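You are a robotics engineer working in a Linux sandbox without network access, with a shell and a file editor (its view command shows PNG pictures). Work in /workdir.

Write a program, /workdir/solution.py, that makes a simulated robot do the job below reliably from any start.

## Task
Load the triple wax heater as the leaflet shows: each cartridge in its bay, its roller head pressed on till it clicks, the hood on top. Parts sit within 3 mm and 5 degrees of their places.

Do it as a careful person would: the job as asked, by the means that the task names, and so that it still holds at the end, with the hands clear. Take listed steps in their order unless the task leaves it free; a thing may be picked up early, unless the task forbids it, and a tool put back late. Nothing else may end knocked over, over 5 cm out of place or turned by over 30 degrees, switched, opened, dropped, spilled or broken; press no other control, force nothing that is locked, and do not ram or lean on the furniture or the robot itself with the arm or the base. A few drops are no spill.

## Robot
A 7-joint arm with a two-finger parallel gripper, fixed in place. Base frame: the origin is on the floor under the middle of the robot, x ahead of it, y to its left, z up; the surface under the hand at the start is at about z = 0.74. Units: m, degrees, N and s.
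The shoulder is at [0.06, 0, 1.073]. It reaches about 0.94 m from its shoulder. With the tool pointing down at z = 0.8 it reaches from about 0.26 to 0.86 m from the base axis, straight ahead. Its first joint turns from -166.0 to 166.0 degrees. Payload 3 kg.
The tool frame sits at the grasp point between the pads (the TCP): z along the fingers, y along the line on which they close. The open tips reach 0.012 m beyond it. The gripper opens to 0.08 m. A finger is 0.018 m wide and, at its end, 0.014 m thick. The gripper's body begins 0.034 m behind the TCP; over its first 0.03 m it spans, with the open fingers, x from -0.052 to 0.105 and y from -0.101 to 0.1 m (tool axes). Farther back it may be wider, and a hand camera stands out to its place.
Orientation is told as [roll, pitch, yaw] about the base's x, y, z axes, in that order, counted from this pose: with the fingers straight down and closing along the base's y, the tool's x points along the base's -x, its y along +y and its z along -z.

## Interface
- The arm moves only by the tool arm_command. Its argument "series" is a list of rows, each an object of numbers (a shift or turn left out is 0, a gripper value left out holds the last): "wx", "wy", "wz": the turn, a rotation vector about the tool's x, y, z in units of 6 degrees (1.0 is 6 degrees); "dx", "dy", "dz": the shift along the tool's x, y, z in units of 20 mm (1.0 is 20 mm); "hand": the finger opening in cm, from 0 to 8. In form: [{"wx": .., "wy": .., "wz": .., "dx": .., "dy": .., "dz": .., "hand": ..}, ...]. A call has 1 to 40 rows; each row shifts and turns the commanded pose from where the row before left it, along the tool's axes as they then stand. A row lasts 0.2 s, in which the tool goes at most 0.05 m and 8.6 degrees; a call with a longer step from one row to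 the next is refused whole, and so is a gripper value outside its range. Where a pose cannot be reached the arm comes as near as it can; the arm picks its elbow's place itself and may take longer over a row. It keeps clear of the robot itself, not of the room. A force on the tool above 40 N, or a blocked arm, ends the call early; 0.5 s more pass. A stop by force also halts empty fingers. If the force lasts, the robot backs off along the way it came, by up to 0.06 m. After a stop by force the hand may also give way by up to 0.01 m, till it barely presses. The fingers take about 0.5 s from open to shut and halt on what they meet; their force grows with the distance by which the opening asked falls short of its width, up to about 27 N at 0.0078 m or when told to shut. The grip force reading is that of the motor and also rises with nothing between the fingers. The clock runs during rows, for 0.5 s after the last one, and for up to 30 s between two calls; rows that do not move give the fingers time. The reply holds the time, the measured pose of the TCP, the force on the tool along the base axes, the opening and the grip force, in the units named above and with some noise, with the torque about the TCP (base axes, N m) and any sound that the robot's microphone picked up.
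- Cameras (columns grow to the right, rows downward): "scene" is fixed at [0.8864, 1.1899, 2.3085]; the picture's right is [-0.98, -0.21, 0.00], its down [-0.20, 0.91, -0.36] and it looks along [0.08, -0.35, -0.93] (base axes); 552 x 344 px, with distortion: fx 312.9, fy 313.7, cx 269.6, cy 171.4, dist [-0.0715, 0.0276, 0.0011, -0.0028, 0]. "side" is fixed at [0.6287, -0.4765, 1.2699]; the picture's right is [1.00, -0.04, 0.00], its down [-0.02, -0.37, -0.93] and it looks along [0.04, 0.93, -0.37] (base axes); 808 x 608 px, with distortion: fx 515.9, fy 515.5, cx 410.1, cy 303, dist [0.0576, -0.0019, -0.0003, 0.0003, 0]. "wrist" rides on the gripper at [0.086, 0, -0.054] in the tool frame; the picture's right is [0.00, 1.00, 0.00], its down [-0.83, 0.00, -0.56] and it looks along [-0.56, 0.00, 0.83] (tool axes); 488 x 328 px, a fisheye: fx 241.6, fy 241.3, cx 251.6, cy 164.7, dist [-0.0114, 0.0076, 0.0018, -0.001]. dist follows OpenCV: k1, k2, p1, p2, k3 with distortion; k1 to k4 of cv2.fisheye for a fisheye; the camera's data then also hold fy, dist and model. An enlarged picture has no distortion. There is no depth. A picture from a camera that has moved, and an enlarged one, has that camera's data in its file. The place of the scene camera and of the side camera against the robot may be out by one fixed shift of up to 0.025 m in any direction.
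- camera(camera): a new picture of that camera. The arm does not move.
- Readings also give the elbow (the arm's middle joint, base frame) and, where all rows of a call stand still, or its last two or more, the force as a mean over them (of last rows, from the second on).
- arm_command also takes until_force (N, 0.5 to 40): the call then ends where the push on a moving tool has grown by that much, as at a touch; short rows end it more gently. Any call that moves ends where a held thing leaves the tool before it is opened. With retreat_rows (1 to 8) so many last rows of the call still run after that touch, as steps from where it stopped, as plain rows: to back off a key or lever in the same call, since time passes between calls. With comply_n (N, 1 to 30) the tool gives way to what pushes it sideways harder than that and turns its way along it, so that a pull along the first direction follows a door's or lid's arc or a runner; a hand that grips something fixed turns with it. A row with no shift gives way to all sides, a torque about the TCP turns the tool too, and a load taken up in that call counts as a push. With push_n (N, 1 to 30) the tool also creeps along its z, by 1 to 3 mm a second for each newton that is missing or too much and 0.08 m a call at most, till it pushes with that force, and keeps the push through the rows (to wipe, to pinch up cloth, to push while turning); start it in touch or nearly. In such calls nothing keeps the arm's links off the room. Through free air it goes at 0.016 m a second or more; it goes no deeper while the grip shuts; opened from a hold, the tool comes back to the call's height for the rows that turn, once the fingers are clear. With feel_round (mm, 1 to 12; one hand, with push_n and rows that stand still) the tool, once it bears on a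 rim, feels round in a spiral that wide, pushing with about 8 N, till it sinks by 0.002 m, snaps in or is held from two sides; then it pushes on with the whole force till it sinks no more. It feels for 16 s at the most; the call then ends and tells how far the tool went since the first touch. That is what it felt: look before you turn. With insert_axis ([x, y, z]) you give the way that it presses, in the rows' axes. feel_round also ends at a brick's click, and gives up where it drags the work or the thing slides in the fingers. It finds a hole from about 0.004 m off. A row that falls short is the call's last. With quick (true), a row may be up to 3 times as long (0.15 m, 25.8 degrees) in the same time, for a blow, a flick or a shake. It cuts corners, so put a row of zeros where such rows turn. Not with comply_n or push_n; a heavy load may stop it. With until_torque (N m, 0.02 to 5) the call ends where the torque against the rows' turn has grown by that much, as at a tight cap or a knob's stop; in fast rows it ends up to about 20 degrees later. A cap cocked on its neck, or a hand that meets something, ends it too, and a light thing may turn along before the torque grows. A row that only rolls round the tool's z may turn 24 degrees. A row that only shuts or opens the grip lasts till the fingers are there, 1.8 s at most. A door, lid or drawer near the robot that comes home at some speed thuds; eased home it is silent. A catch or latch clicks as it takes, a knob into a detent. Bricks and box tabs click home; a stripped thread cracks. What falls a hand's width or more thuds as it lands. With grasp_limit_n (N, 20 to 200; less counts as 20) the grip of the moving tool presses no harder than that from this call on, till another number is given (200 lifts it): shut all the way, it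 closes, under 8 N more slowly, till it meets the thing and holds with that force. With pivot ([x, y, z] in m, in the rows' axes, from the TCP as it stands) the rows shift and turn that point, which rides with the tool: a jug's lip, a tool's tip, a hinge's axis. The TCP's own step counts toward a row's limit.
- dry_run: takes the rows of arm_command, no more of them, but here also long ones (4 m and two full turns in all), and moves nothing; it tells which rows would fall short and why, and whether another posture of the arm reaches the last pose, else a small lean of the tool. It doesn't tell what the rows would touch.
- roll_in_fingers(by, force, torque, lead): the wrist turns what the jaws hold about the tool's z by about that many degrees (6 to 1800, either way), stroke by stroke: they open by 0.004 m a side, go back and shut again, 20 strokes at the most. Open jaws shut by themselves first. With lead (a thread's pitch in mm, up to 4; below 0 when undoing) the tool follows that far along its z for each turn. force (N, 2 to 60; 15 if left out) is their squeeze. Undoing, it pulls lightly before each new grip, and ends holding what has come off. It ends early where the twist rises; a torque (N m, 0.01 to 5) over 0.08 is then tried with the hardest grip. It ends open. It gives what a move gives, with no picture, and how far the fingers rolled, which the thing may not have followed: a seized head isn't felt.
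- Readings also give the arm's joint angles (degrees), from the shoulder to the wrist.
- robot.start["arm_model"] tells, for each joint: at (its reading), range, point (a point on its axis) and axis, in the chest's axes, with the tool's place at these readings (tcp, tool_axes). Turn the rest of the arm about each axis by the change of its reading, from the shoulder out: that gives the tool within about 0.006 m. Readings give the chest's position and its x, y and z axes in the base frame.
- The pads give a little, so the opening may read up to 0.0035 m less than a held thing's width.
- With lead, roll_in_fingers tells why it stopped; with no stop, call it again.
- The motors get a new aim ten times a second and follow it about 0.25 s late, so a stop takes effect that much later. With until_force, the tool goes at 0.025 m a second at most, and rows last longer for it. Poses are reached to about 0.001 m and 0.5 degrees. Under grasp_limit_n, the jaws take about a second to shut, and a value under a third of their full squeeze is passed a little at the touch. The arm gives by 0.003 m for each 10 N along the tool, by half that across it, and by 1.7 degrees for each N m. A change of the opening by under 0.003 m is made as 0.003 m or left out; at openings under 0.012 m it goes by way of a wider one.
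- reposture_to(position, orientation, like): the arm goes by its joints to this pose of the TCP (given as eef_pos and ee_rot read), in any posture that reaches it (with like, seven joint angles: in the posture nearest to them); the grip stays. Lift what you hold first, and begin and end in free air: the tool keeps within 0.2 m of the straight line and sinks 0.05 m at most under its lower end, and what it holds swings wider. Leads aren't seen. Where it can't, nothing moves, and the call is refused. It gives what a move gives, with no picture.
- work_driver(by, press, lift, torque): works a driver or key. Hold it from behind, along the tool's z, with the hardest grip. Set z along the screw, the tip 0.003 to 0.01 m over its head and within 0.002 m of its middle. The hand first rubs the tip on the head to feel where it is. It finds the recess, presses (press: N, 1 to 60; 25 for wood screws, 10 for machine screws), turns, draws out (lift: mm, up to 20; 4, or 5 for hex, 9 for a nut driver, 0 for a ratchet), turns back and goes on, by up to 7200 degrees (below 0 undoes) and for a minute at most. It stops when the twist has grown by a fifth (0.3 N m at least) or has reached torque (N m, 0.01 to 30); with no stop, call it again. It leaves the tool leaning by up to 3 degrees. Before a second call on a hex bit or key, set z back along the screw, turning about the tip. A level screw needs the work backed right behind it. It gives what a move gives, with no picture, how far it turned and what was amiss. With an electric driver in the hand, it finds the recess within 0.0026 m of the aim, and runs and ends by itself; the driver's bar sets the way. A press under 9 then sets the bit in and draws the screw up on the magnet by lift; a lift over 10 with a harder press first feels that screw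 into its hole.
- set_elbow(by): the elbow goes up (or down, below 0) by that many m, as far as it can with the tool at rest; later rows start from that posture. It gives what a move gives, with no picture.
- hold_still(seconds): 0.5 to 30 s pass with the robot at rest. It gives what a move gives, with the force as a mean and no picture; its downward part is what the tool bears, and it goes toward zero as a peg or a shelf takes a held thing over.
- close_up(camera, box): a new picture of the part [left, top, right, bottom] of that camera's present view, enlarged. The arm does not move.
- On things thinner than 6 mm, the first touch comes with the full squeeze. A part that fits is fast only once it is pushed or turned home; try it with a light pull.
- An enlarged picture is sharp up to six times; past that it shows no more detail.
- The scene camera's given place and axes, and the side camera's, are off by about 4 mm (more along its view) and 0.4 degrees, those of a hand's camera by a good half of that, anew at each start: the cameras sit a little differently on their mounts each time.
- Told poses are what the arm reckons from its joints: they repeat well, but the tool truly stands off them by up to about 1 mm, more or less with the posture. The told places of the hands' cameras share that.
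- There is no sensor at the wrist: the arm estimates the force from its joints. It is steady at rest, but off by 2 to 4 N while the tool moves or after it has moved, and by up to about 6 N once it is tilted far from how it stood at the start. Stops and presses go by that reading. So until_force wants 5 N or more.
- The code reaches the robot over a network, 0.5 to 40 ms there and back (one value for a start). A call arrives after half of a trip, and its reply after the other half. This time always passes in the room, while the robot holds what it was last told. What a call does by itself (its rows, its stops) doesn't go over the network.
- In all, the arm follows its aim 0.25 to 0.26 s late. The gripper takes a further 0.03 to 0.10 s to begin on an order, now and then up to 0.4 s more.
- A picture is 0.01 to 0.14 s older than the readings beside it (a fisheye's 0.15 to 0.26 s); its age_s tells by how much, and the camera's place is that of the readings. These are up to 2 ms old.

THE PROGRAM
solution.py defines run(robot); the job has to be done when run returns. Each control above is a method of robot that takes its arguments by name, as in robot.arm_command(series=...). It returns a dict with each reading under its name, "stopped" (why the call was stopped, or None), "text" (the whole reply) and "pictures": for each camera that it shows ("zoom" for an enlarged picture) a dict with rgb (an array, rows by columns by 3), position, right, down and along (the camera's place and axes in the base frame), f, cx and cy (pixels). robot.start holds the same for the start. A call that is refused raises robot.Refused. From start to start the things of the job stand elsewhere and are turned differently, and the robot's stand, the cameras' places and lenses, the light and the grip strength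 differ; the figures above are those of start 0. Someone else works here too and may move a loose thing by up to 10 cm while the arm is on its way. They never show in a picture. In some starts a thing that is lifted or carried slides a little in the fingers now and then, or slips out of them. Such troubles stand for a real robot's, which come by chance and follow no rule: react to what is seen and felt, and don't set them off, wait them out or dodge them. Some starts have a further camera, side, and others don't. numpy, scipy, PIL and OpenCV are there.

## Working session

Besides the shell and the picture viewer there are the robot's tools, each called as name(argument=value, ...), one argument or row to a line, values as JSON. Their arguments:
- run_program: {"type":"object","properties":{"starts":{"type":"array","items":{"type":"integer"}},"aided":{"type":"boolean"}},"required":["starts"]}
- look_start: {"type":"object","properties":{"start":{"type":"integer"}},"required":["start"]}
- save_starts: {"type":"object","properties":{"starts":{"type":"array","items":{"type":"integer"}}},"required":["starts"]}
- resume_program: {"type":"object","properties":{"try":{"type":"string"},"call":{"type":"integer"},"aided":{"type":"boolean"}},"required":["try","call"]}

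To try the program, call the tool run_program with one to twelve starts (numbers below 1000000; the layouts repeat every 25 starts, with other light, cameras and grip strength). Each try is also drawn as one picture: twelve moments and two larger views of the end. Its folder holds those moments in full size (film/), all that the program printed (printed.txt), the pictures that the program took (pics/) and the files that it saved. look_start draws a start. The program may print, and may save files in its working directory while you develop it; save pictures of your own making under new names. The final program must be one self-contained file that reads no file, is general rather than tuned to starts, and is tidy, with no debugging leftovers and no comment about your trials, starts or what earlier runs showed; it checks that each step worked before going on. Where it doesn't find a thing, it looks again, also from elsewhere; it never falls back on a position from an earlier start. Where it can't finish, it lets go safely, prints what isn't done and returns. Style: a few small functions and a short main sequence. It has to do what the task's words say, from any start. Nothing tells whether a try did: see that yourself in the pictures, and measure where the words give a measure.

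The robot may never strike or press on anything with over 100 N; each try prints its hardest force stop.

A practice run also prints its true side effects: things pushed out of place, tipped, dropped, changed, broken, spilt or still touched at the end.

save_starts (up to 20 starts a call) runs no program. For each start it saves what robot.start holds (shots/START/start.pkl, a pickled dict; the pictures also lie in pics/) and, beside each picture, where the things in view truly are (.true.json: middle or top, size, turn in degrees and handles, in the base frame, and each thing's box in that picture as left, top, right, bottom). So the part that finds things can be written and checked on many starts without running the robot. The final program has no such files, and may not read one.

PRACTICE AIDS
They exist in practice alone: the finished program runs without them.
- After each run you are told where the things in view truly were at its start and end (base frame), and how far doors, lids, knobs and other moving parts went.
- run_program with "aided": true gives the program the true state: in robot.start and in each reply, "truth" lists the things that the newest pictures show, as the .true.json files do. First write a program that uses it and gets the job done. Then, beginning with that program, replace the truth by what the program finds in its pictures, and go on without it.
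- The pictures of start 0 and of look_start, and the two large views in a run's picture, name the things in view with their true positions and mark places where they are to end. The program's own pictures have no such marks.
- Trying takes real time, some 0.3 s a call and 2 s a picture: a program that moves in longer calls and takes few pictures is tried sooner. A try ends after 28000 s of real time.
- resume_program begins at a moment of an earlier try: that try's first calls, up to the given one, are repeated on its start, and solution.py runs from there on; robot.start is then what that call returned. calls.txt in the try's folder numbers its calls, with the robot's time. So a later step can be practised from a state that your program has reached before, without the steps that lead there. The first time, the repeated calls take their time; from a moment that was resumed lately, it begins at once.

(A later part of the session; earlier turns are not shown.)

```bash
cd /workdir && cat src/a_geo.py
```

```text
"""Load the triple wax heater: cartridges into their bays, roller heads onto them, the hood on top.

Things are found by fitting their shapes to pictures of the wrist camera. A part that lies, or that
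cannot be taken where it is, is first stood up or set down on a free spot of the table.
Poses are 4 x 4 matrices in the base frame; lengths are in m, but shapes are given in mm.
"""
from contextlib import suppress
from dataclasses import dataclass, field
from functools import lru_cache
from itertools import product

import cv2
import numpy as np
from scipy import ndimage
from scipy.spatial.transform import Rotation

TABLE_Z, BOARD = 0.74, 0.009
SHOULDER = np.array([0.06, 0.0, 0.0])
UP = np.array([0.0, 0.0, 1.0])
RANDOM = np.random.default_rng(0)

# ---------------------------------------------------------------- poses


def frame(rotation=np.eye(3), position=(0, 0, 0)):
    rotation, position = np.asarray(rotation, float), np.asarray(position, float)
    pose = np.zeros(np.broadcast_shapes(rotation.shape[:-2], position.shape[:-1]) + (4, 4))
    pose[..., :3, :3], pose[..., :3, 3], pose[..., 3, 3] = rotation, position, 1
    return pose


def rotation(vector):
    vector = np.asarray(vector, float)
    return Rotation.from_rotvec(vector.reshape(-1, 3)).as_matrix().reshape(vector.shape[:-1] + (3, 3))


def rotation_vector(matrix):
    return Rotation.from_matrix(matrix.reshape(-1, 3, 3)).as_rotvec().reshape(matrix.shape[:-1])


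def turn(axis, degrees):
    return frame(rotation(np.radians(degrees)[..., None] * np.eye(3)["xyz".index(axis)]))


def shift(x=0.0, y=0.0, z=0.0):
    return frame(position=np.stack(np.broadcast_arrays(x, y, z), -1))


def apply(pose, points):
    return points @ np.swapaxes(pose[..., :3, :3], -1, -2) + pose[..., None, :3, 3]


def nudged(pose, step):
    """The pose shifted by step[:3] and turned in place by step[3:], both in base axes."""
    return frame(rotation(step[..., 3:]) @ pose[..., :3, :3], pose[..., :3, 3] + step[..., :3])


def difference(goal, pose):
    """The step that nudges pose onto goal."""
    twist = rotation_vector(goal[..., :3, :3] @ np.swapaxes(pose[..., :3, :3], -1, -2))
    return np.concatenate([goal[..., :3, 3] - pose[..., :3, 3], twist], -1)


def norm(vectors):
    return np.sqrt(np.einsum("...i,...i", vectors, vectors))


def unit(vectors):
    return vectors / (norm(vectors)[..., None] + 1e-12)


def azimuth(points):
    return np.degrees(np.arctan2(points[..., 1], points[..., 0] - SHOULDER[0]))


def tilt(pose):
    return np.degrees(np.arccos(np.clip(pose[..., 2, 2], -1, 1)))


inverse = np.linalg.inv
HAND_DOWN = turn("y", 180)

# ---------------------------------------------------------------- shapes

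TABLE, WOOD, WHITE, HONEY, ROSE, ALOE, BLUE, PURPLE, TINT, DARK, UNSEEN = range(11)


class Piece:
    """A convex body between two rings of points, swollen by a radius. Prints are not solid; unseen ones only block."""

    def __init__(self, ring_a, ring_b, colour, radius=0.0, smooth=False, solid=True, place=np.eye(4)):
        local = np.vstack([ring_a, ring_b]) / 1000
        self.moved = lambda pose: Piece(ring_a, ring_b, colour, radius, smooth, solid, pose @ place)
        self.colour, self.radius, self.solid = colour, radius / 1000, solid
        self.box = place @ shift(*(local.max(0) + local.min(0)) / 2), np.ptp(local, axis=0) / 2 + self.radius
        self.corners = apply(place, local)
        a, b = np.split(self.corners, 2)
        here, ahead = np.arange(len(a)), np.roll(np.arange(len(a)), -1)
        caps = [np.cross(ring[1] - ring[0], ring[2] - ring[0]) for ring in (a, b)]
        normals, on_face = unit(np.vstack([np.cross(a[ahead] - a, b - a), *caps])), np.vstack([a, a[0], b[0]])
        self.normals = normals * np.sign(((on_face - self.corners.mean(0)) * normals).sum(1))[:, None]
        self.offsets = (self.normals * on_face).sum(1) + self.radius
        start, end = np.vstack([a, b, a]), np.vstack([a[ahead], b[ahead], b])
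        faces = np.c_[np.tile(here, 3), np.r_[here * 0 + len(a), here * 0 + len(a) + 1, np.roll(here, 1)]]
        sharp = np.r_[np.ones(2 * len(a), bool), np.full(len(a), not smooth)] & (radius == 0)
        most = 0 if solid and colour == UNSEEN else 16
        counts = np.round(47 * np.sqrt(norm(end - start)) - 1).clip(0, most).astype(int)
        edge = np.repeat(np.arange(len(counts)), counts)
        along = np.concatenate([(np.arange(count) + 1) / (count + 1) for count in counts])
        self.points = start[edge] + (end - start)[edge] * along[:, None]
        self.tangents, self.faces, self.sharp = unit(end - start)[edge], faces[edge], sharp[edge]

    def entry(self, eye, rays):
        """How far each ray from the eye runs before it enters the piece."""
        slope = self.normals @ rays.T
        cross = (self.offsets - self.normals @ eye)[:, None] / np.where(slope == 0, 1e-12, slope)
        first, last = np.where(slope < 0, cross, 0).max(0), np.where(slope >= 0, cross, np.inf).min(0)
        return np.where((first < last) & (first > 0.005), first, np.inf)

    def outline(self, eye):
        """Points and directions of the edges that can show from the eye."""
        front = (self.normals @ eye > self.offsets)[self.faces]
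        shown = (front[:, 0] != front[:, 1]) | (front.all(1) & self.sharp)
        points, tangents = self.points[shown], self.tangents[shown]
        outward = unit(np.cross(tangents, points - eye))
        outward *= np.sign((outward * self.normals[self.faces[shown]].sum(1)).sum(1))[:, None]
        return points + outward * self.radius, tangents


def oblong(length, width, z, x=0, y=0):
    return np.array([[x + a * length / 2, y + b * width / 2, z] for a, b in ((1, 1), (-1, 1), (-1, -1), (1, -1))])


def block(length, width, low, high, colour, radius=0.0, x=0, y=0, **more):
    length, width = length - 2 * radius, width - 2 * radius
    return Piece(oblong(length, width, low + radius, x, y), oblong(length, width, high - radius, x, y),
                 colour, radius, **more)


def pillar(length, width, corner, low, high, colour, radius=0.0, **more):
    """An upright block with round corners; a cylinder where the corners meet."""
    angles = np.radians(np.arange(16) * 22.5 + 11.25)
    ring = np.repeat(oblong(length - 2 * corner, width - 2 * corner, 0), 4, 0)
    ring += (corner - radius) * 1.01 * np.c_[np.cos(angles), np.sin(angles), 0 * angles]
    return Piece(ring + UP * (low + radius), ring + UP * (high - radius), colour, radius, smooth=True, **more)


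def printed(length, width, low, high, colour, x=0, y=0):
    return block(length, width, low, high, colour, x=x, y=y, solid=False)


class Shape:
    """Pieces round an origin at the bottom middle, with x along the length.

    rests: the attitudes in which it can lie (none: flat on the table). swing: how far it may face away from the robot.
    """

    def __init__(self, pieces, colours=(), rests=(), swing=180):
        self.pieces, self.colours, self.rests, self.swing = pieces, colours, np.array(rests), swing
        solids = [piece for piece in pieces if piece.solid]
        self.boxes = np.array([piece.box[0] for piece in solids]), np.array([piece.box[1] for piece in solids])
        self.corners = np.vstack([piece.corners for piece in solids])
        self.swell = np.concatenate([np.full(len(piece.corners), piece.radius) for piece in solids])
        self.middle = (self.corners.max(0) + self.corners.min(0)) / 2
        self.radius = (norm(self.corners - self.middle) + self.swell).max()
        self.flat = len(rests) == 0

    def lowest(self, pose):
        return (apply(pose, self.corners)[..., 2] - self.swell).min(-1)

    def highest(self, pose):
        return (apply(pose, self.corners)[..., 2] + self.swell).max(-1)

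    def centre(self, pose):
        return pose[..., :3, :3] @ self.middle + pose[..., :3, 3]

    def cast(self, pose, eye, rays):
        """Distance to the first surface on each ray, and that surface's colour."""
        depth, colour = np.full(len(rays), np.inf, np.float32), np.full(len(rays), UNSEEN, np.uint8)
        offset = self.centre(pose) - eye
        near = np.flatnonzero((rays @ offset) ** 2 > offset @ offset - (self.radius + 0.005) ** 2)
        eye, rays = (eye - pose[:3, 3]) @ pose[:3, :3], rays[near] @ pose[:3, :3]
        for piece in self.pieces:
            entry = piece.entry(eye, rays)
            closer = entry < depth[near]
            depth[near[closer]], colour[near[closer]] = entry[closer], piece.colour
        return depth, colour


def cartridge_shape(colour):
    pieces = [block(56, 25, 0, 98, colour, 3), block(46, 17, 93, 108, colour, 1.5)]
    pieces += [printed(44, 0.2, 73, 93, WHITE, y=side * 12.5) for side in (-1, 1)]
    return Shape(pieces, [colour], [turn("x", 0), turn("x", 90), turn("y", 90), turn("x", 75), turn("x", 105)])


def head_shape(colour, width):
    pieces = [block(54, 24, 0, 16, colour, 1.5), Piece(oblong(52, 22, 16), oblong(width + 6, 15, 27), colour),
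              pillar(11, 11, 5.5, -width / 2, width / 2, WHITE, place=shift(z=0.0295) @ turn("y", 90)),
              printed(46.6, 17.6, -0.1, 0.1, colour)]
    pieces += [block(3, 12, 25, 34, colour, 1, x=side * (width / 2 + 1.5)) for side in (-1, 1)]
    return Shape(pieces, [colour], [turn("x", 0), turn("x", 90), turn("x", 110), turn("x", 130), turn("y", 90)])


def heater_shape():
    pieces = [pillar(239, 80, 16, 1.5, 80, WHITE, 7), block(208, 42, 77, 85, ROSE, 1.5),
              printed(208, 42, 80.1, 80.3, ROSE), printed(200, 0.2, 10, 66, ROSE, y=-40)]
    for x, colour in zip(BAY_X, (HONEY, ROSE, ALOE)):
        pieces += [printed(56.8, 25.8, 84.9, 85.1, UNSEEN, x), printed(57, 0.2, 31, 62, WHITE, x, -40.1),
                   printed(48, 0.2, 50, 59, colour, x, -40.2)]
    return Shape(pieces, [ROSE, WHITE])


def hood_shape():
    pieces = [block(216, 49.5, 1, 78, TINT, 1), pillar(14, 14, 7, 78, 84, ROSE), pillar(20, 20, 10, 83, 96, ROSE, 1.2)]
    return Shape(pieces, [ROSE, TINT], [turn("x", 0), turn("x", 0), turn("x", 90)])


def leaflet_shape():
    leaning, foot = shift(y=-0.0965) @ turn("x", -27), np.array([[0, 4, 5], [0, 4, 190], [0, 172, 88]])
    return Shape([block(420, 3, 0, 297, WHITE, y=1.5, place=leaning),
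                  Piece(foot - [200, 0, 0], foot + [200, 0, 0], WHITE, place=leaning)], [WHITE], swing=50)


def board_shape(width, ribs=()):
    pieces = [pillar(250, width, 9, 0, 9, WOOD)]
    pieces += [block(40, 4, 9, 25, UNSEEN, x=x, y=y) for x in ribs for y in (-16, 16)]
    return Shape(pieces, [WOOD])


@lru_cache(None)
def hand_shape(opening_mm):
    """Fingers (the first six pieces), palm, camera and wrist, in the tool frame."""
    pieces = [block(length, thick, low, high, UNSEEN, y=side * (opening_mm + thick) / 2) for side in (-1, 1)
              for length, thick, low, high in ((18, 14.6, -6, 12.2), (20, 21, -20, -6), (22, 27, -35, -20))]
    pieces += [block(40, 200, -60, -34, UNSEEN), block(60, 204, -103, -60, UNSEEN),
               block(32, 34, -81, -45, UNSEEN, x=-36), block(60, 24, -80, -62, UNSEEN, x=55),
               block(25, 25, -12.5, 12.5, UNSEEN, place=shift(0.0925, 0, -0.0655) @ turn("y", -34.3)),
               block(92, 140, -150, -103, UNSEEN, y=-25)]
    return Shape(pieces)


# ---------------------------------------------------------------- things and how they are held

BAY_X = (-66, 0, 66)


@dataclass(eq=False)
class Grip:
    """Poses of the hand in a part's frame that close on one width (mm), and what speaks against each."""
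    width: float
    grasps: np.ndarray
    costs: np.ndarray


def grip(width, axes, points, backs, cost=0.0):
    """All grasps round the closing axes (the y of these turns) at the points (mm); first and deep ones cost least."""
    axes, points = np.reshape(axes, (-1, 4, 4)), np.array(points) / 1000
    point, axis, lean, back = (index.ravel() for index in np.meshgrid(
        range(len(points)), range(len(axes)), np.arange(-180, 180, 3), backs))
    grasps = frame(position=points[point]) @ axes[axis] @ HAND_DOWN @ turn("y", lean) @ shift(z=-back / 1000)
    return Grip(width, grasps, cost + 0.2 * point + (back / max(backs)) ** 2)


@dataclass(eq=False)
class Thing:
    """quality: how well it matched whole pictures. standard: how well its edges have to match in close views."""
    name: str
    shape: Shape
    pose: np.ndarray = None
    views: list = field(default_factory=list)
    quality: tuple = (0, 0)
    standard: float = 0.6
    missed: bool = False

    @property
    def centre(self):
        return self.shape.centre(self.pose)


@dataclass(eq=False)
class Part(Thing):
    """A thing to install. It is pushed down by depth (m) into its seat on the heater, with force (N) at the most.

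    bite: how far down it has to be to count as started. headroom: how high over its seat it is carried in.
    stands: attitudes in which it may be let go on the table, each with its cost. mishaps: hand poses that failed.
    """
    seat: np.ndarray = None
    depth: float = 0.0
    bite: float = 0.0
    headroom: float = 0.0
    force: float = 0.0
    grips: tuple = ()
    stands: tuple = ()
    handled: int = 0
    mishaps: list = field(default_factory=list)


ACROSS, ENDWISE = turn("z", [0, 180]), turn("z", [90, 270])
UPRIGHT, LYING, AS_IT_IS = 4, 18, 40


def cartridge_part(name, colour, bay_x):
    points = [(0, 0, z) for z in (89, 80, 65, 50)]
    grips = (grip(25, ACROSS, points + [(x, 0, 80) for x in (-14, 14)], (0, 6)),
             grip(56, ENDWISE, points, (0, 3, 6, 9), 0.5))
    stands = [(np.eye(4), UPRIGHT)] + [(turn(axis, angle), LYING) for axis in "xy" for angle in (-90, 90)]
    return Part(f"{name} cartridge", cartridge_shape(colour), standard=0.8, seat=shift(bay_x / 1000, 0, 0.015),
                depth=0.07, bite=0.022, headroom=0.11, force=30, grips=grips, stands=stands)


def head_part(name, colour, width, bay_x):
    grips = (grip(24, ACROSS, [(0, 0, 14.5), (-14, 0, 13), (14, 0, 13)], (0, 2, 4)),
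             grip(54, ENDWISE, [(0, 0, 10), (0, 0, 14)], (3, 5, 7, 9, 11), 1),
             grip(35, turn("x", 90) @ ACROSS, [(0, 0, 17.5)], (2, 4, 6), 3))
    stands = [(turn("x", angle), UPRIGHT + (angle / 10) ** 2) for angle in range(-27, 28, 3)]
    stands += [(turn("y", angle), UPRIGHT + (angle / 10) ** 2) for angle in range(-40, 41, 10)]
    stands += [(turn("x", angle), LYING) for angle in (-100, 100)]
    return Part(f"{name} head", head_shape(colour, width), standard=0.69, seat=shift(bay_x / 1000, 0, 0.113),
                depth=0.01, bite=0.0025, headroom=0.055, force=30, grips=grips, stands=stands)


def hood_part():
    grips = [grip(20, turn("z", np.arange(0, 360, 15)), [(0, 0, 93)], (0, 2, 4))]
    return Part("hood", hood_shape(), standard=0.68, seat=shift(z=0.077), depth=0.007, bite=0.0045,
                headroom=0.085, force=7, grips=grips, stands=[(np.eye(4), UPRIGHT)])
```

```bash
cd /workdir && cat src/b_see.py
```

```text
# ---------------------------------------------------------------- pictures

PAD_OUTLINE = np.array([[8.5, 39, 10.3], [8.5, 49.6, 10.3], [8.5, 49.6, -3.7], [8.5, 39, -14]])
TABLE_HUE = np.array([0.85, 1.0, 0.87])
SHADES = {
    TABLE: [(99, 121, 103), (122, 148, 130), (133, 160, 140), (160, 192, 170), (169, 196, 175)],
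    WOOD: [(75, 54, 23), (129, 116, 78), (162, 154, 113), (195, 187, 141), (255, 254, 206)],
    WHITE: [(117, 117, 120), (214, 214, 215), (234, 235, 235), (254, 255, 253)],
    HONEY: [(169, 126, 12), (194, 153, 34), (236, 184, 87), (241, 213, 128)],
    ROSE: [(132, 77, 74), (183, 116, 124), (233, 163, 180), (245, 195, 211), (255, 220, 238)],
    ALOE: [(58, 114, 44), (96, 159, 83), (139, 195, 134), (180, 195, 149)],
    BLUE: [(16, 64, 113), (63, 128, 204), (105, 156, 215)],
    PURPLE: [(40, 9, 74), (96, 68, 148), (172, 142, 194)],
    TINT: [(131, 121, 114), (142, 143, 125), (163, 110, 90), (190, 135, 118), (202, 187, 176)],
    DARK: [(20, 20, 20), (40, 38, 36)],
}


def colour_features(rgb):
    red, green, blue = np.moveaxis(np.asarray(rgb, np.float32), -1, 0)
    bright = np.maximum(np.maximum(red, green), blue) + 30
    return np.stack([(red - (green + blue) / 2) / bright, 0.866 * (green - blue) / bright, 0.12 * np.log(bright)], -1)


def classify(rgb):
    """The colour whose shade is nearest, for each pixel."""
    shades = colour_features([shade for group in SHADES.values() for shade in group])
    names = np.array([colour for colour, group in SHADES.items() for _ in group], np.uint8)
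    return names[(colour_features(rgb) @ shades.T - (shades ** 2).sum(1) / 2).argmax(-1)]


def evidence_table():
    """How much seeing one colour (column) speaks for a surface of another (row)."""
    table = np.zeros((UNSEEN + 1, UNSEEN + 1), np.float32)
    table[:UNSEEN, [TABLE, WOOD]] = -1
    table[range(DARK), range(DARK)] = 1
    table[WHITE, TINT] = table[TINT, WHITE] = table[TINT, ROSE] = 0.4
    table[TINT, WOOD], table[HONEY, WOOD] = -0.5, 0.2
    return table


EVIDENCE = evidence_table()


def table_pixels(rgb):
    red, green, blue = np.moveaxis(cv2.GaussianBlur(rgb, (0, 0), 1.5) + 4.0, -1, 0)
    return (green > 1.06 * red) & (green > 1.02 * blue) & (green < 250)


def straightened(picture):
    """A fisheye picture as a pinhole picture: pixels, which of them hold something, and their centre."""
    lens = np.array([[picture["f"], 0, picture["cx"]], [0, picture["fy"], picture["cy"]], [0, 0, 1]])
    pinhole = np.array([[picture["f"], 0, 380], [0, picture["f"], 230], [0, 0, 1]])
    distortion = np.array(picture["dist"])
    u, v = cv2.fisheye.initUndistortRectifyMap(lens, distortion, np.eye(3), pinhole, (760, 460), cv2.CV_32F)
    height, width = picture["rgb"].shape[:2]
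    filled = (u > 1) & (v > 1) & (u < width - 2) & (v < height - 2)
    return cv2.remap(picture["rgb"], u, v, cv2.INTER_CUBIC), filled, pinhole[:2, 2]


def camera_pose(picture):
    axes = np.c_[picture["right"], picture["down"], picture["along"]]
    return frame(Rotation.from_matrix(axes).as_matrix(), picture["position"])


def nearest_edge(image, pixels, along, reach, rising):
    """Whether there is an edge across from each pixel within its reach, and where; if rising, from dark to light."""
    across, steps = along[:, ::-1] * [-1, 1], np.linspace(-1, 1, 25)
    line = pixels[:, None] + across[:, None] * (reach[:, None] * steps)[..., None]
    gap = (across * np.maximum(reach / 12, 0.7)[:, None])[:, None]

    def sample(spots):
        return sum(cv2.remap(image, np.float32(spots + side * along[:, None]), None, cv2.INTER_LINEAR,
                             borderMode=cv2.BORDER_REPLICATE) for side in (-1, 1)) / 2

    step = sample(line + gap) - sample(line - gap)
    step = step.clip(0) if rising else norm(np.atleast_3d(step))
    peaks = (step[:, 1:-1] >= step[:, 2:]) & (step[:, 1:-1] > step[:, :-2]) & (step[:, 1:-1] > 2)
    score = peaks * np.minimum(step[:, 1:-1], 14) * np.exp(-steps[1:-1] ** 2)
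    rows, best = np.arange(len(step)), score.argmax(1) + 1
    before, peak, after = step[rows, best - 1], step[rows, best], step[rows, best + 1]
    offset = steps[best] + (before - after) / np.minimum(before - 2 * peak + after, -1e-6) / 24
    return score.max(1) > 0, pixels + across * (offset * reach)[:, None]


class View:
    """A picture of the wrist camera, with each pixel's colour named and the hand as it then stood."""

    def __init__(self, picture, hand, scene):
        self.told, self.hand, self.scene, self.f = camera_pose(picture), hand, scene, picture["f"]
        rgb, filled, self.centre = picture["rgb"], True, np.array([picture["cx"], picture["cy"]])
        self.wide = picture.get("model") == "fisheye"
        if self.wide:
            rgb, filled, self.centre = straightened(picture)
        self.size, self.stride = np.array(rgb.shape[1::-1]), 2 if self.wide else 3
        rgb = cv2.GaussianBlur(rgb.astype(np.float32), (0, 0), 0.6 if self.wide else 1.0)
        self.lab = cv2.cvtColor(rgb / 255, cv2.COLOR_RGB2Lab) * np.float32([1, 1.5, 1.5])
        self.colours = np.where(filled, classify((rgb * scene.balance).clip(0, 255)), UNSEEN).astype(np.uint8)
        self.table = cv2.GaussianBlur(cv2.medianBlur(np.uint8(self.colours == TABLE), 3) * np.float32(20), (0, 0), 1)
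        v, u = np.mgrid[:self.size[1]:self.stride, :self.size[0]:self.stride]
        self.grid, self.grid_shape = unit(np.dstack([u - self.centre[0], v - self.centre[1], u * 0 + self.f])), u.shape
        self.seen, self.casts = self.colours[v, u].ravel(), {}

    @property
    def pose(self):
        return self.told @ self.scene.mount

    def project(self, points):
        """Pixels of points, their distances, and whether they fall in the picture."""
        pose = self.pose
        local = (points - pose[:3, 3]) @ pose[:3, :3]
        pixels = local[..., :2] * (self.f / np.maximum(local[..., 2:], 1e-3)) + self.centre
        inside = (pixels > 1) & (pixels < self.size - 4)
        return pixels, norm(local), inside[..., 0] & inside[..., 1]

    def cast(self, thing, pose):
        return thing.shape.cast(pose, self.pose[:3, 3], self.grid.reshape(-1, 3) @ self.pose[:3, :3].T)

    def backdrop(self, without=None):
        """Depth and colour that the hand and the known things, bar one, give to each cell of the grid."""
        depth, colour = np.full(len(self.seen), np.inf, np.float32), np.full(len(self.seen), TABLE, np.uint8)
        for thing in [self.hand] + self.scene.known(without):
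            if thing not in self.casts or self.casts[thing][0] is not thing.pose:
                self.casts[thing] = (thing.pose, *self.cast(thing, thing.pose))
            _, its_depth, its_colour = self.casts[thing]
            depth, colour = np.minimum(depth, its_depth), np.where(its_depth < depth, its_colour, colour)
        return depth, colour

    def votes(self, thing, colour):
        """For each cell: how much it speaks for (+) or against (-) that colour, and how far the sight is free."""
        depth, expected = self.backdrop(thing)
        opaque = np.isfinite(depth) & (expected != TINT) & (expected != UNSEEN)
        votes = np.where(opaque & (self.seen == expected) & (expected != colour), -0.7, EVIDENCE[colour, self.seen])
        lookalike = np.isfinite(depth) & (EVIDENCE[colour, expected] > 0.3) | (expected == UNSEEN)
        lookalike = ndimage.binary_dilation(lookalike.reshape(self.grid_shape), iterations=1 + self.wide)
        return np.where(lookalike.ravel(), votes.clip(None, 0), votes), depth

    def voter(self, thing, colour):
        """A function that gives this view's votes on points in space."""
        votes, depth = self.votes(thing, colour)

        def at(points):
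            pixels, distance, inside = self.project(points)
            cells = (pixels / self.stride + 0.5).astype(int)
            cells = np.where(inside, cells[..., 1] * self.grid_shape[1] + cells[..., 0], 0)
            return votes[cells] * (inside & (distance < depth[cells] + 0.003))
        return at

    def spill(self, thing, spot):
        """A function that gives the share of the thing's colour round a spot which poses leave uncovered."""
        shape, (centre, distance, _) = thing.shape, self.project(spot)
        own = ndimage.binary_opening((self.votes(thing, shape.colours[-1])[0] > 0.9).reshape(self.grid_shape))
        open_table = ndimage.binary_opening((self.seen == TABLE).reshape(self.grid_shape))
        own &= (ndimage.binary_dilation(open_table, iterations=2) if shape.flat
                else ~ndimage.binary_erosion(own, iterations=2))
        pixels, scale = np.argwhere(own)[:, ::-1] * self.stride, self.f / distance
        pixels = RANDOM.permutation(pixels[norm(pixels - centre) < 1.4 * shape.radius * scale])[:60]
        directions = turn("z", np.arange(0, 360, 22.5))[:, 0, :2].T

        def share(poses):
            corners = self.project(apply(poses, shape.corners))[0].swapaxes(0, 1)
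            outline = (corners @ directions).max(0).T + shape.swell.max() * scale
            beyond = (np.float32(pixels @ directions).T[:, None] - np.float32(outline)[..., None]).max(0) / scale
            return (beyond / (0.003 + shape.radius / 20)).clip(0, 1).sum(1) / (len(pixels) + 5)
        return share

    def edges(self, thing, pose, reach):
        """Visible edge points of a thing, and the planes through the eye in which the picture has edges near them."""
        eye = self.pose[:3, 3]
        local_eye = (eye - pose[:3, 3]) @ pose[:3, :3]
        outlines = [piece.outline(local_eye) for piece in thing.shape.pieces]
        owner = np.repeat(np.arange(len(outlines)), [len(points) for points, _ in outlines])
        local, tangents = (np.vstack(part) for part in zip(*outlines))
        points = apply(pose, local)
        pixels, distance, shown = self.project(points)
        rays = unit(points - eye)
        for other, its_pose in [(thing, pose)] + [(t, t.pose) for t in [self.hand] + self.scene.known(thing)]:
            offset = other.shape.centre(its_pose) - eye
            in_line = (rays @ offset) ** 2 > offset @ offset - other.shape.radius ** 2
            if (in_line & shown & (distance > norm(offset) - other.shape.radius)).any():
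                its_eye, its_rays = (eye - its_pose[:3, 3]) @ its_pose[:3, :3], rays @ its_pose[:3, :3]
                for index, piece in enumerate(other.shape.pieces):
                    if piece.solid and piece.colour != TINT:
                        its_own = (owner == index) & (other is thing)
                        shown &= its_own | (piece.entry(its_eye, its_rays) > distance - 0.001)
        shown[shown] = self.colours[pixels[shown, 1].astype(int), pixels[shown, 0].astype(int)] != UNSEEN
        if not shown.any():
            return np.zeros((0, 3)), np.zeros((0, 3)), np.zeros(0, bool)
        image = self.lab if reach < 0.01 else self.table
        return self.paired(points[shown], tangents[shown] @ pose[:3, :3].T, reach, image)

    def pad_edges(self, reach):
        """The like for the black pads of the wide open fingers."""
        sides = [apply(self.hand.pose, PAD_OUTLINE[::-side] * [1, side, 1] / 1000) for side in (-1, 1)]
        lines = [np.linspace(a, b, 9) for corners in sides for a, b in zip(corners, corners[1:])]
        points = np.vstack([line[2:-2] for line in lines])
        tangents = np.vstack([np.diff(line, axis=0)[3:] for line in lines])
        return self.paired(points, unit(tangents), reach, self.lab[..., 0].clip(None, 50), rising=True)

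    def paired(self, points, tangents, reach, image, rising=False):
        pixels, distance, _ = self.project(points)
        along = unit(self.project(points + 1e-4 * tangents)[0] - pixels)
        found, hits = nearest_edge(image, pixels, along, np.maximum(reach * self.f / distance, 2), rising)
        planes = np.cross(np.c_[hits - self.centre, np.full(len(hits), self.f)], np.c_[along, np.zeros(len(hits))])
        return points, unit(planes) @ self.pose[:3, :3].T, found


# ---------------------------------------------------------------- fitting shapes to pictures

FREE = np.array([0.02, 0.02, 0.02, 0.5, 0.5, 0.5])
ON_TABLE = np.array([0.02, 0.02, 0.0002, 0.001, 0.001, 0.5])
ROUGHLY = np.array([0.005, 0.005, 0.005, 0.03, 0.03, 0.03])
RESTING = np.array([0.005, 0.005, 0.0001, 0.001, 0.001, 0.05])
IN_FINGERS = np.array([0.005, 0.001, 0.005, 0.02, 0.1, 0.005])
BY_KNOB = np.array([0.005, 0.001, 0.005, 0.02, 0.1, 0.05])
UNTURNED = np.array([0.003, 0.001, 0.003, 0.002, 0.004, 0.005])
IN_SEAT = np.array([0.00005, 0.00005, 0.004, 0.0003, 0.0003, 0.0003])
MOUNT_ERROR = np.array([0.0025, 0.0025, 0.004, 0.005, 0.005, 0.005])


def edge_terms(edges, view, reach, pose, moved=np.eye(4)):
    """Weighted distances of points (once moved) from their edges, and their slopes by the pose and by the camera."""
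    points, planes, found = edges
    eye, axes = view.pose[:3, 3], view.pose[:3, :3]
    weight = found / np.sqrt(1 + (3 * (planes * (points - eye)).sum(1) / reach) ** 2) / 0.001
    points = apply(moved, points)
    by_pose = np.c_[planes, np.cross(points - pose[:3, 3], planes)]
    by_camera = -np.c_[planes @ axes, np.cross(points - eye, planes) @ axes]
    return (planes * (points - eye)).sum(1) * weight, by_pose * weight[:, None], by_camera * weight[:, None]


def tether(pose, pivot, spread):
    """The stiffness that ties a pose to where it is, by a spread along and round the axes of the pivot's frame."""
    lever = np.cross(np.eye(3), pivot[:3, 3] - pose[:3, 3]).T
    at_pivot = np.block([[np.eye(3), lever], [0 * lever, np.eye(3)]])
    return np.kron(np.eye(2), pivot[:3, :3].T) @ at_pivot / spread[:, None]


def refine(thing, pose, views, reaches, stiffness=None):
    """The pose whose edges fit the views best, held near the given one by a stiffness. Reaches are in mm."""
    anchor = levelled(pose) if thing.shape.flat and stiffness is None else pose
    if stiffness is None:
        stiffness = np.diag(1 / (ON_TABLE if thing.shape.flat else FREE))
    for reach in np.array(reaches) / 1000:
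        terms = [edge_terms(view.edges(thing, pose, reach), view, reach, pose) for view in views]
        errors = np.concatenate([term[0] for term in terms] + [stiffness @ difference(pose, anchor)])
        slopes = np.vstack([term[1] for term in terms] + [stiffness])
        pose = nudged(pose, -np.linalg.lstsq(slopes, errors, rcond=None)[0])
    return pose


def levelled(pose):
    """The pose stood flat on the table."""
    yaw = np.degrees(np.arctan2(pose[..., 1, 0], pose[..., 0, 0]))
    return shift(pose[..., 0, 3], pose[..., 1, 3], TABLE_Z) @ turn("z", yaw)


def match(thing, pose, views):
    """How well a pose explains the views, by colour and by edges (1 is perfect)."""
    agreed = counted = 0
    fits = [np.zeros(0)]
    for view in views:
        depth, expected = view.backdrop(thing)
        its_depth, its_colour = view.cast(thing, pose)
        hit = (its_depth < depth) & (its_colour != UNSEEN) & (view.seen != UNSEEN)
        around = ndimage.binary_dilation(hit.reshape(view.grid_shape), iterations=4).ravel() & ~np.isfinite(its_depth)
        spilt = around & (view.seen == thing.shape.colours[-1]) & (expected != view.seen) & (expected != UNSEEN)
        area = (view.stride * norm(thing.shape.centre(pose) - view.pose[:3, 3]) / view.f) ** 2
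        votes = np.where(view.seen == thing.shape.colours[-1], 1, EVIDENCE[its_colour, view.seen])
        agreed, counted = agreed + votes[hit].sum() * area, counted + (hit.sum() + spilt.sum()) * area
        points, planes, found = view.edges(thing, pose, 0.002)
        error = (planes * (points - view.pose[:3, 3])).sum(1)
        fits.append(found * np.exp(-(error / (0.002 if view.wide else 0.001)) ** 2))
    fits = np.concatenate(fits)
    return agreed / (counted + 0.3 * thing.shape.radius ** 2), fits.sum() / (len(fits) + 5)


def calibrate(scene, things, wide_views, far_out=False):
    """Fit the wrist camera's place on its mount to the finger pads and to things seen from several sides."""
    for reach in (0.003, 0.003, 0.002, 0.0015):
        spreads = np.concatenate([MOUNT_ERROR] + [ON_TABLE if thing.shape.flat else FREE for thing in things])
        errors = [difference(scene.mount, np.eye(4))]
        errors += [difference(thing.pose, levelled(thing.pose)) * thing.shape.flat for thing in things]
        errors, slopes = [np.concatenate(errors) / spreads], [np.diag(1 / spreads)]
        for view in wide_views:
            error, _, by_camera = edge_terms(view.pad_edges(reach), view, reach, view.hand.pose)
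            errors.append(8 * error)
            slopes.append(8 * np.pad(by_camera, ((0, 0), (0, len(spreads) - 6))))
        for index, thing in enumerate(things, 1):
            for view in thing.views:
                seen_at = best_in_view(thing, view) if far_out and reach > 0.002 else thing.pose
                edges, moved = view.edges(thing, seen_at, reach), thing.pose @ inverse(seen_at)
                error, by_pose, by_camera = edge_terms(edges, view, reach, thing.pose, moved)
                errors.append(error)
                slopes.append(np.zeros((len(error), len(spreads))))
                slopes[-1][:, :6], slopes[-1][:, 6 * index:6 * index + 6] = by_camera, by_pose
        steps = -np.linalg.lstsq(np.vstack(slopes), np.concatenate(errors), rcond=None)[0].reshape(-1, 6)
        scene.mount = nudged(scene.mount, steps[0])
        for thing, step in zip(things, steps[1:]):
            thing.pose = nudged(thing.pose, step)


def best_in_view(thing, view, scatter=0.006):
    """The best fit to one view alone, sought from several sides of the known pose."""
    poses = [refine(thing, shift(*step * scatter) @ thing.pose, [view], (6, 4, 3, 2, 1.5), np.diag(1 / ROUGHLY))
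             for step in np.array([[0, 0, 0], [1, 0, 0], [-1, 0, 0], [0, 1, 0], [0, -1, 0]])]
    return max(poses, key=lambda pose: sum(match(thing, pose, [view])))


@lru_cache(None)
def probes(shape, colour):
    """Points just inside the pieces of one colour, and points just outside the shape's pieces of that colour."""
    pieces = [piece for piece in shape.pieces if piece.solid and piece.colour == colour]
    corners = np.vstack([piece.corners for piece in pieces])
    margin = np.clip(0.1 * np.ptp(corners, axis=0).max(), 0.006, 0.015)
    points = RANDOM.uniform(corners.min(0) - 2 * margin, corners.max(0) + 2 * margin, (30000, 3))
    outside = np.min([(points @ piece.normals.T - piece.offsets).max(1) for piece in pieces], 0)
    inner, outer = (outside < 0) & (outside > -margin / 2), (outside > margin / 4) & (outside < margin)
    return points[inner][:150], points[outer][:150]


def hull(thing, colour, views):
    """A function that is positive at points where all views allow that colour."""
    voters = [view.voter(thing, colour) for view in views]

    def at(points):
        votes = np.array([voter(points) for voter in voters])
        return (votes.mean(0) + votes.min(0).clip(None, 0)).clip(-1, 1) * (points[..., 2] > TABLE_Z - 0.002)
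    return at


def likely_spots(thing, views, count=3):
    """The middles of the largest patches of a thing's first colour above the table."""
    shape, cell = thing.shape, 0.008
    inside = probes(shape, shape.colours[0])[0]
    heights = np.percentile(inside[:, 2], [20, 50, 80]) if shape.flat else np.arange(0.008, 0.14, 0.012)
    axes = [np.arange(-0.3, 1.1, cell), np.arange(-0.8, 1.1, cell), TABLE_Z + heights]
    points = np.stack(np.meshgrid(*axes, indexing="ij"), -1)
    over_table = views[0].scene.inset(points[:, :, 0]) > 0
    filled = np.zeros(points.shape[:3])
    filled[over_table] = hull(thing, shape.colours[0], views)(points[over_table]).clip(0) ** 2
    size = inside.std(0).mean() / cell
    filled, spots = ndimage.gaussian_filter(filled, [size, size, 1], mode="constant"), []
    while len(spots) < count and filled.max() > 0:
        spots.append(points[np.unravel_index(filled.argmax(), filled.shape)])
        filled[norm(points - spots[-1]) < 3 * size * cell + 0.02] = 0
    return spots


def distinct(shape, poses, count):
    """The first few of the poses that are not alike."""
    kept, left = [], np.ones(len(poses), bool)
    while left.any() and len(kept) < count:
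        pose = poses[left.argmax()]
        kept.append(pose)
        left &= ((norm(shape.centre(poses) - shape.centre(pose)) > shape.radius / 4)
                 | (poses[:, :3, 2] @ pose[:3, 2] < 0.94) | (abs(poses[:, :3, 0] @ pose[:3, 0]) < 0.96)
                 | (shape.flat & (poses[:, :3, 0] @ pose[:3, 0] < 0)))
    return np.array(kept)


def propose(thing, views, spot, count):
    """Distinct poses near a spot that fit the thing's colours best: a random search, narrowed by steps."""
    shape = thing.shape
    hulls = [(hull(thing, colour, views), *probes(shape, colour)) for colour in shape.colours]
    spills = [view.spill(thing, spot) for view in views if thing is not view.scene.heater]
    support = TABLE_Z if shape.flat else views[0].scene.support(thing, spot)

    def best(poses, number, skip):
        bottom = poses[:, 2, 3] if shape.flat else shape.lowest(poses)
        poses = shift(z=bottom.clip(TABLE_Z, support) - bottom) @ poses
        score = sum(at(apply(poses, inner[::skip])).mean(1) - 0.5 * at(apply(poses, outer[::skip])).clip(0).mean(1)
                    for at, inner, outer in hulls) - 4 * sum(spill(poses) for spill in spills) / len(views)
        return distinct(shape, poses[np.argsort(-score)], number)

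    poses = turn("z", azimuth(spot) - 90 + RANDOM.uniform(-shape.swing, shape.swing, 2500))
    if not shape.flat:
        poses = poses @ RANDOM.choice(shape.rests, len(poses))
    inside = hulls[0][1]
    scatter = RANDOM.normal(0, inside.std(0).mean() / (2 if shape.flat else 3), (len(poses), 3))
    poses[:, :3, 3] = spot + scatter - poses[:, :3, :3] @ inside.mean(0)
    poses = best(poses, 3 * count + 10, 4)
    mobility = np.repeat([min(shape.radius / 10, 0.012), 0.1], 3) * ([1, 1, 0, 0, 0, 1] if shape.flat else 1)
    for scale, number in zip((1, 0.8, 0.6, 0.45, 0.3, 0.2), np.geomspace(2 * count + 6, count, 6)):
        steps = RANDOM.normal(0, scale, (len(poses), 24, 6)) * mobility
        steps[:, 0] = 0
        poses = nudged((poses @ shift(*inside.mean(0)))[:, None], steps) @ shift(*-inside.mean(0))
        poses = best(poses.reshape(-1, 4, 4), round(number), 2)
    return poses


def fitted(thing, pose, views, stiffness=None):
    """The refined pose and its match."""
    reaches = (40, 30, 20, 12, 5, 3) if thing in views[0].scene.fixtures else (8, 5, 4, 3, 2, 1.5)
    pose = refine(thing, pose, views, reaches, stiffness)
    return pose, match(thing, pose, views)


def merit(fit):
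    """Among poses that lie close together, edges tell more than colours."""
    return 0.5 * fit[1][0] + fit[1][1]


def improved(thing, pose, views, jolts, stiffness=None):
    """The fit from a pose, or a clearly better one from a jolted pose; jolts are tried until the edges match well."""
    size = thing.shape.radius
    loose = tether(pose, frame(position=thing.shape.centre(pose)), (0.003 + size / 25) / np.repeat([1, 0.7 * size], 3))
    best = first = fitted(thing, pose, views, stiffness)
    for count in range(jolts):
        if best[1][1] < 0.88:
            jolt = np.linalg.solve(loose if stiffness is None else stiffness, RANDOM.normal(size=6))
            other = fitted(thing, nudged(pose if count % 2 else best[0], jolt), views, stiffness)
            best = other if merit(other) > max(merit(best), merit(first) + 0.03) else best
    return best


def find(thing, views, spots, effort, jolts=0):
    """The pose near the spots that matches the views best, and its match. Stops early at a fine match."""
    best = None, (-1, 0)
    for pose in (pose for spot in spots for pose in propose(thing, views, spot, effort)):
        best = max(best, fitted(thing, pose, views), key=lambda result: sum(result[1]))
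        if sum(best[1]) > (1.35 if views[0].wide else 1.6):
            break
    return best if best[0] is None else improved(thing, best[0], views, jolts)


def label_side(heater):
    """From -1 to 1: how clearly the views show the heater's label where its pose has it, not on the other side."""
    votes = []
    for view in heater.views:
        (depth, colour), (_, turned) = (view.cast(heater, heater.pose @ turn("z", angle)) for angle in (0, 180))
        telling = ((colour == WHITE) != (turned == WHITE)) & (depth < view.backdrop(heater)[0])
        votes.append(np.where((view.seen == WHITE) == (colour == WHITE), 1, -1)[telling])
    votes = np.concatenate(votes)
    return votes.sum() / (len(votes) + 50)


class Scene:
    """What is known of the table and the things on it."""

    def __init__(self):
        self.heater, self.hood = Thing("heater", heater_shape()), hood_part()
        self.cartridges = list(map(cartridge_part, ("honey", "rose", "aloe"), (HONEY, ROSE, ALOE), BAY_X))
        self.heads = list(map(head_part, ("wide", "narrow", "medium"), (WHITE, PURPLE, BLUE), (46, 14, 28), BAY_X))
        self.fixtures = [Thing("leaflet", leaflet_shape()), Thing("roller board", board_shape(160)),
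                         Thing("cartridge board", board_shape(80, (-86, 0, 86)))]
        self.things = [self.heater, *self.fixtures, *self.cartridges, self.hood, *self.heads[::-1]]
        self.mount, self.balance, self.outline, self.calibrated, self.in_doubt = np.eye(4), None, None, False, True

    def known(self, without=None):
        return [thing for thing in self.things if thing.pose is not None and thing is not without]

    def support(self, part, spot):
        """The height of the highest thing on which a part may rest round a spot."""
        under = [thing for thing in self.known(part) if thing.shape.flat and np.all(
            abs((spot - thing.centre) @ thing.pose[:3, :2]) < np.ptp(thing.shape.corners, axis=0)[:2] / 2 + 0.03)]
        return max([TABLE_Z + 0.001] + [thing.shape.highest(thing.pose) for thing in under])

    def mount_on_heater(self, part):
        """From now on the part counts as a piece of the heater."""
        pieces = self.heater.shape.pieces + [piece.moved(part.seat) for piece in part.shape.pieces]
        self.heater.shape = Shape(pieces, self.heater.shape.colours)
        self.things.remove(part)

    def set_balance(self, rgb):
        shade = np.median(rgb[table_pixels(rgb)], 0)
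        self.balance = TABLE_HUE / shade / (TABLE_HUE / shade).min()

    def map_table(self, views):
        """The table's outline: the convex hull of the largest patch that all views show in its colour."""
        points = np.stack(np.meshgrid(np.arange(-0.4, 1.2, 0.01), np.arange(-0.9, 1.2, 0.01), [TABLE_Z]), -1)[:, :, 0]
        votes = np.array([view.voter(None, TABLE)(points) for view in views])
        patches, _ = ndimage.label(ndimage.binary_opening((votes.max(0) > 0) & (votes.min(0) >= 0), iterations=2))
        largest = points[patches == np.bincount(patches.ravel())[1:].argmax() + 1]
        self.outline = cv2.convexHull(largest[:, :2].astype(np.float32))[:, 0]

    def inset(self, points):
        """How far inside the table's outline points lie."""
        sides = unit(np.roll(self.outline, -1, 0) - self.outline)
        inward = sides[:, ::-1] * [-1, 1]
        return (points[..., :2] @ inward.T - (self.outline * inward).sum(1)).min(-1)
```

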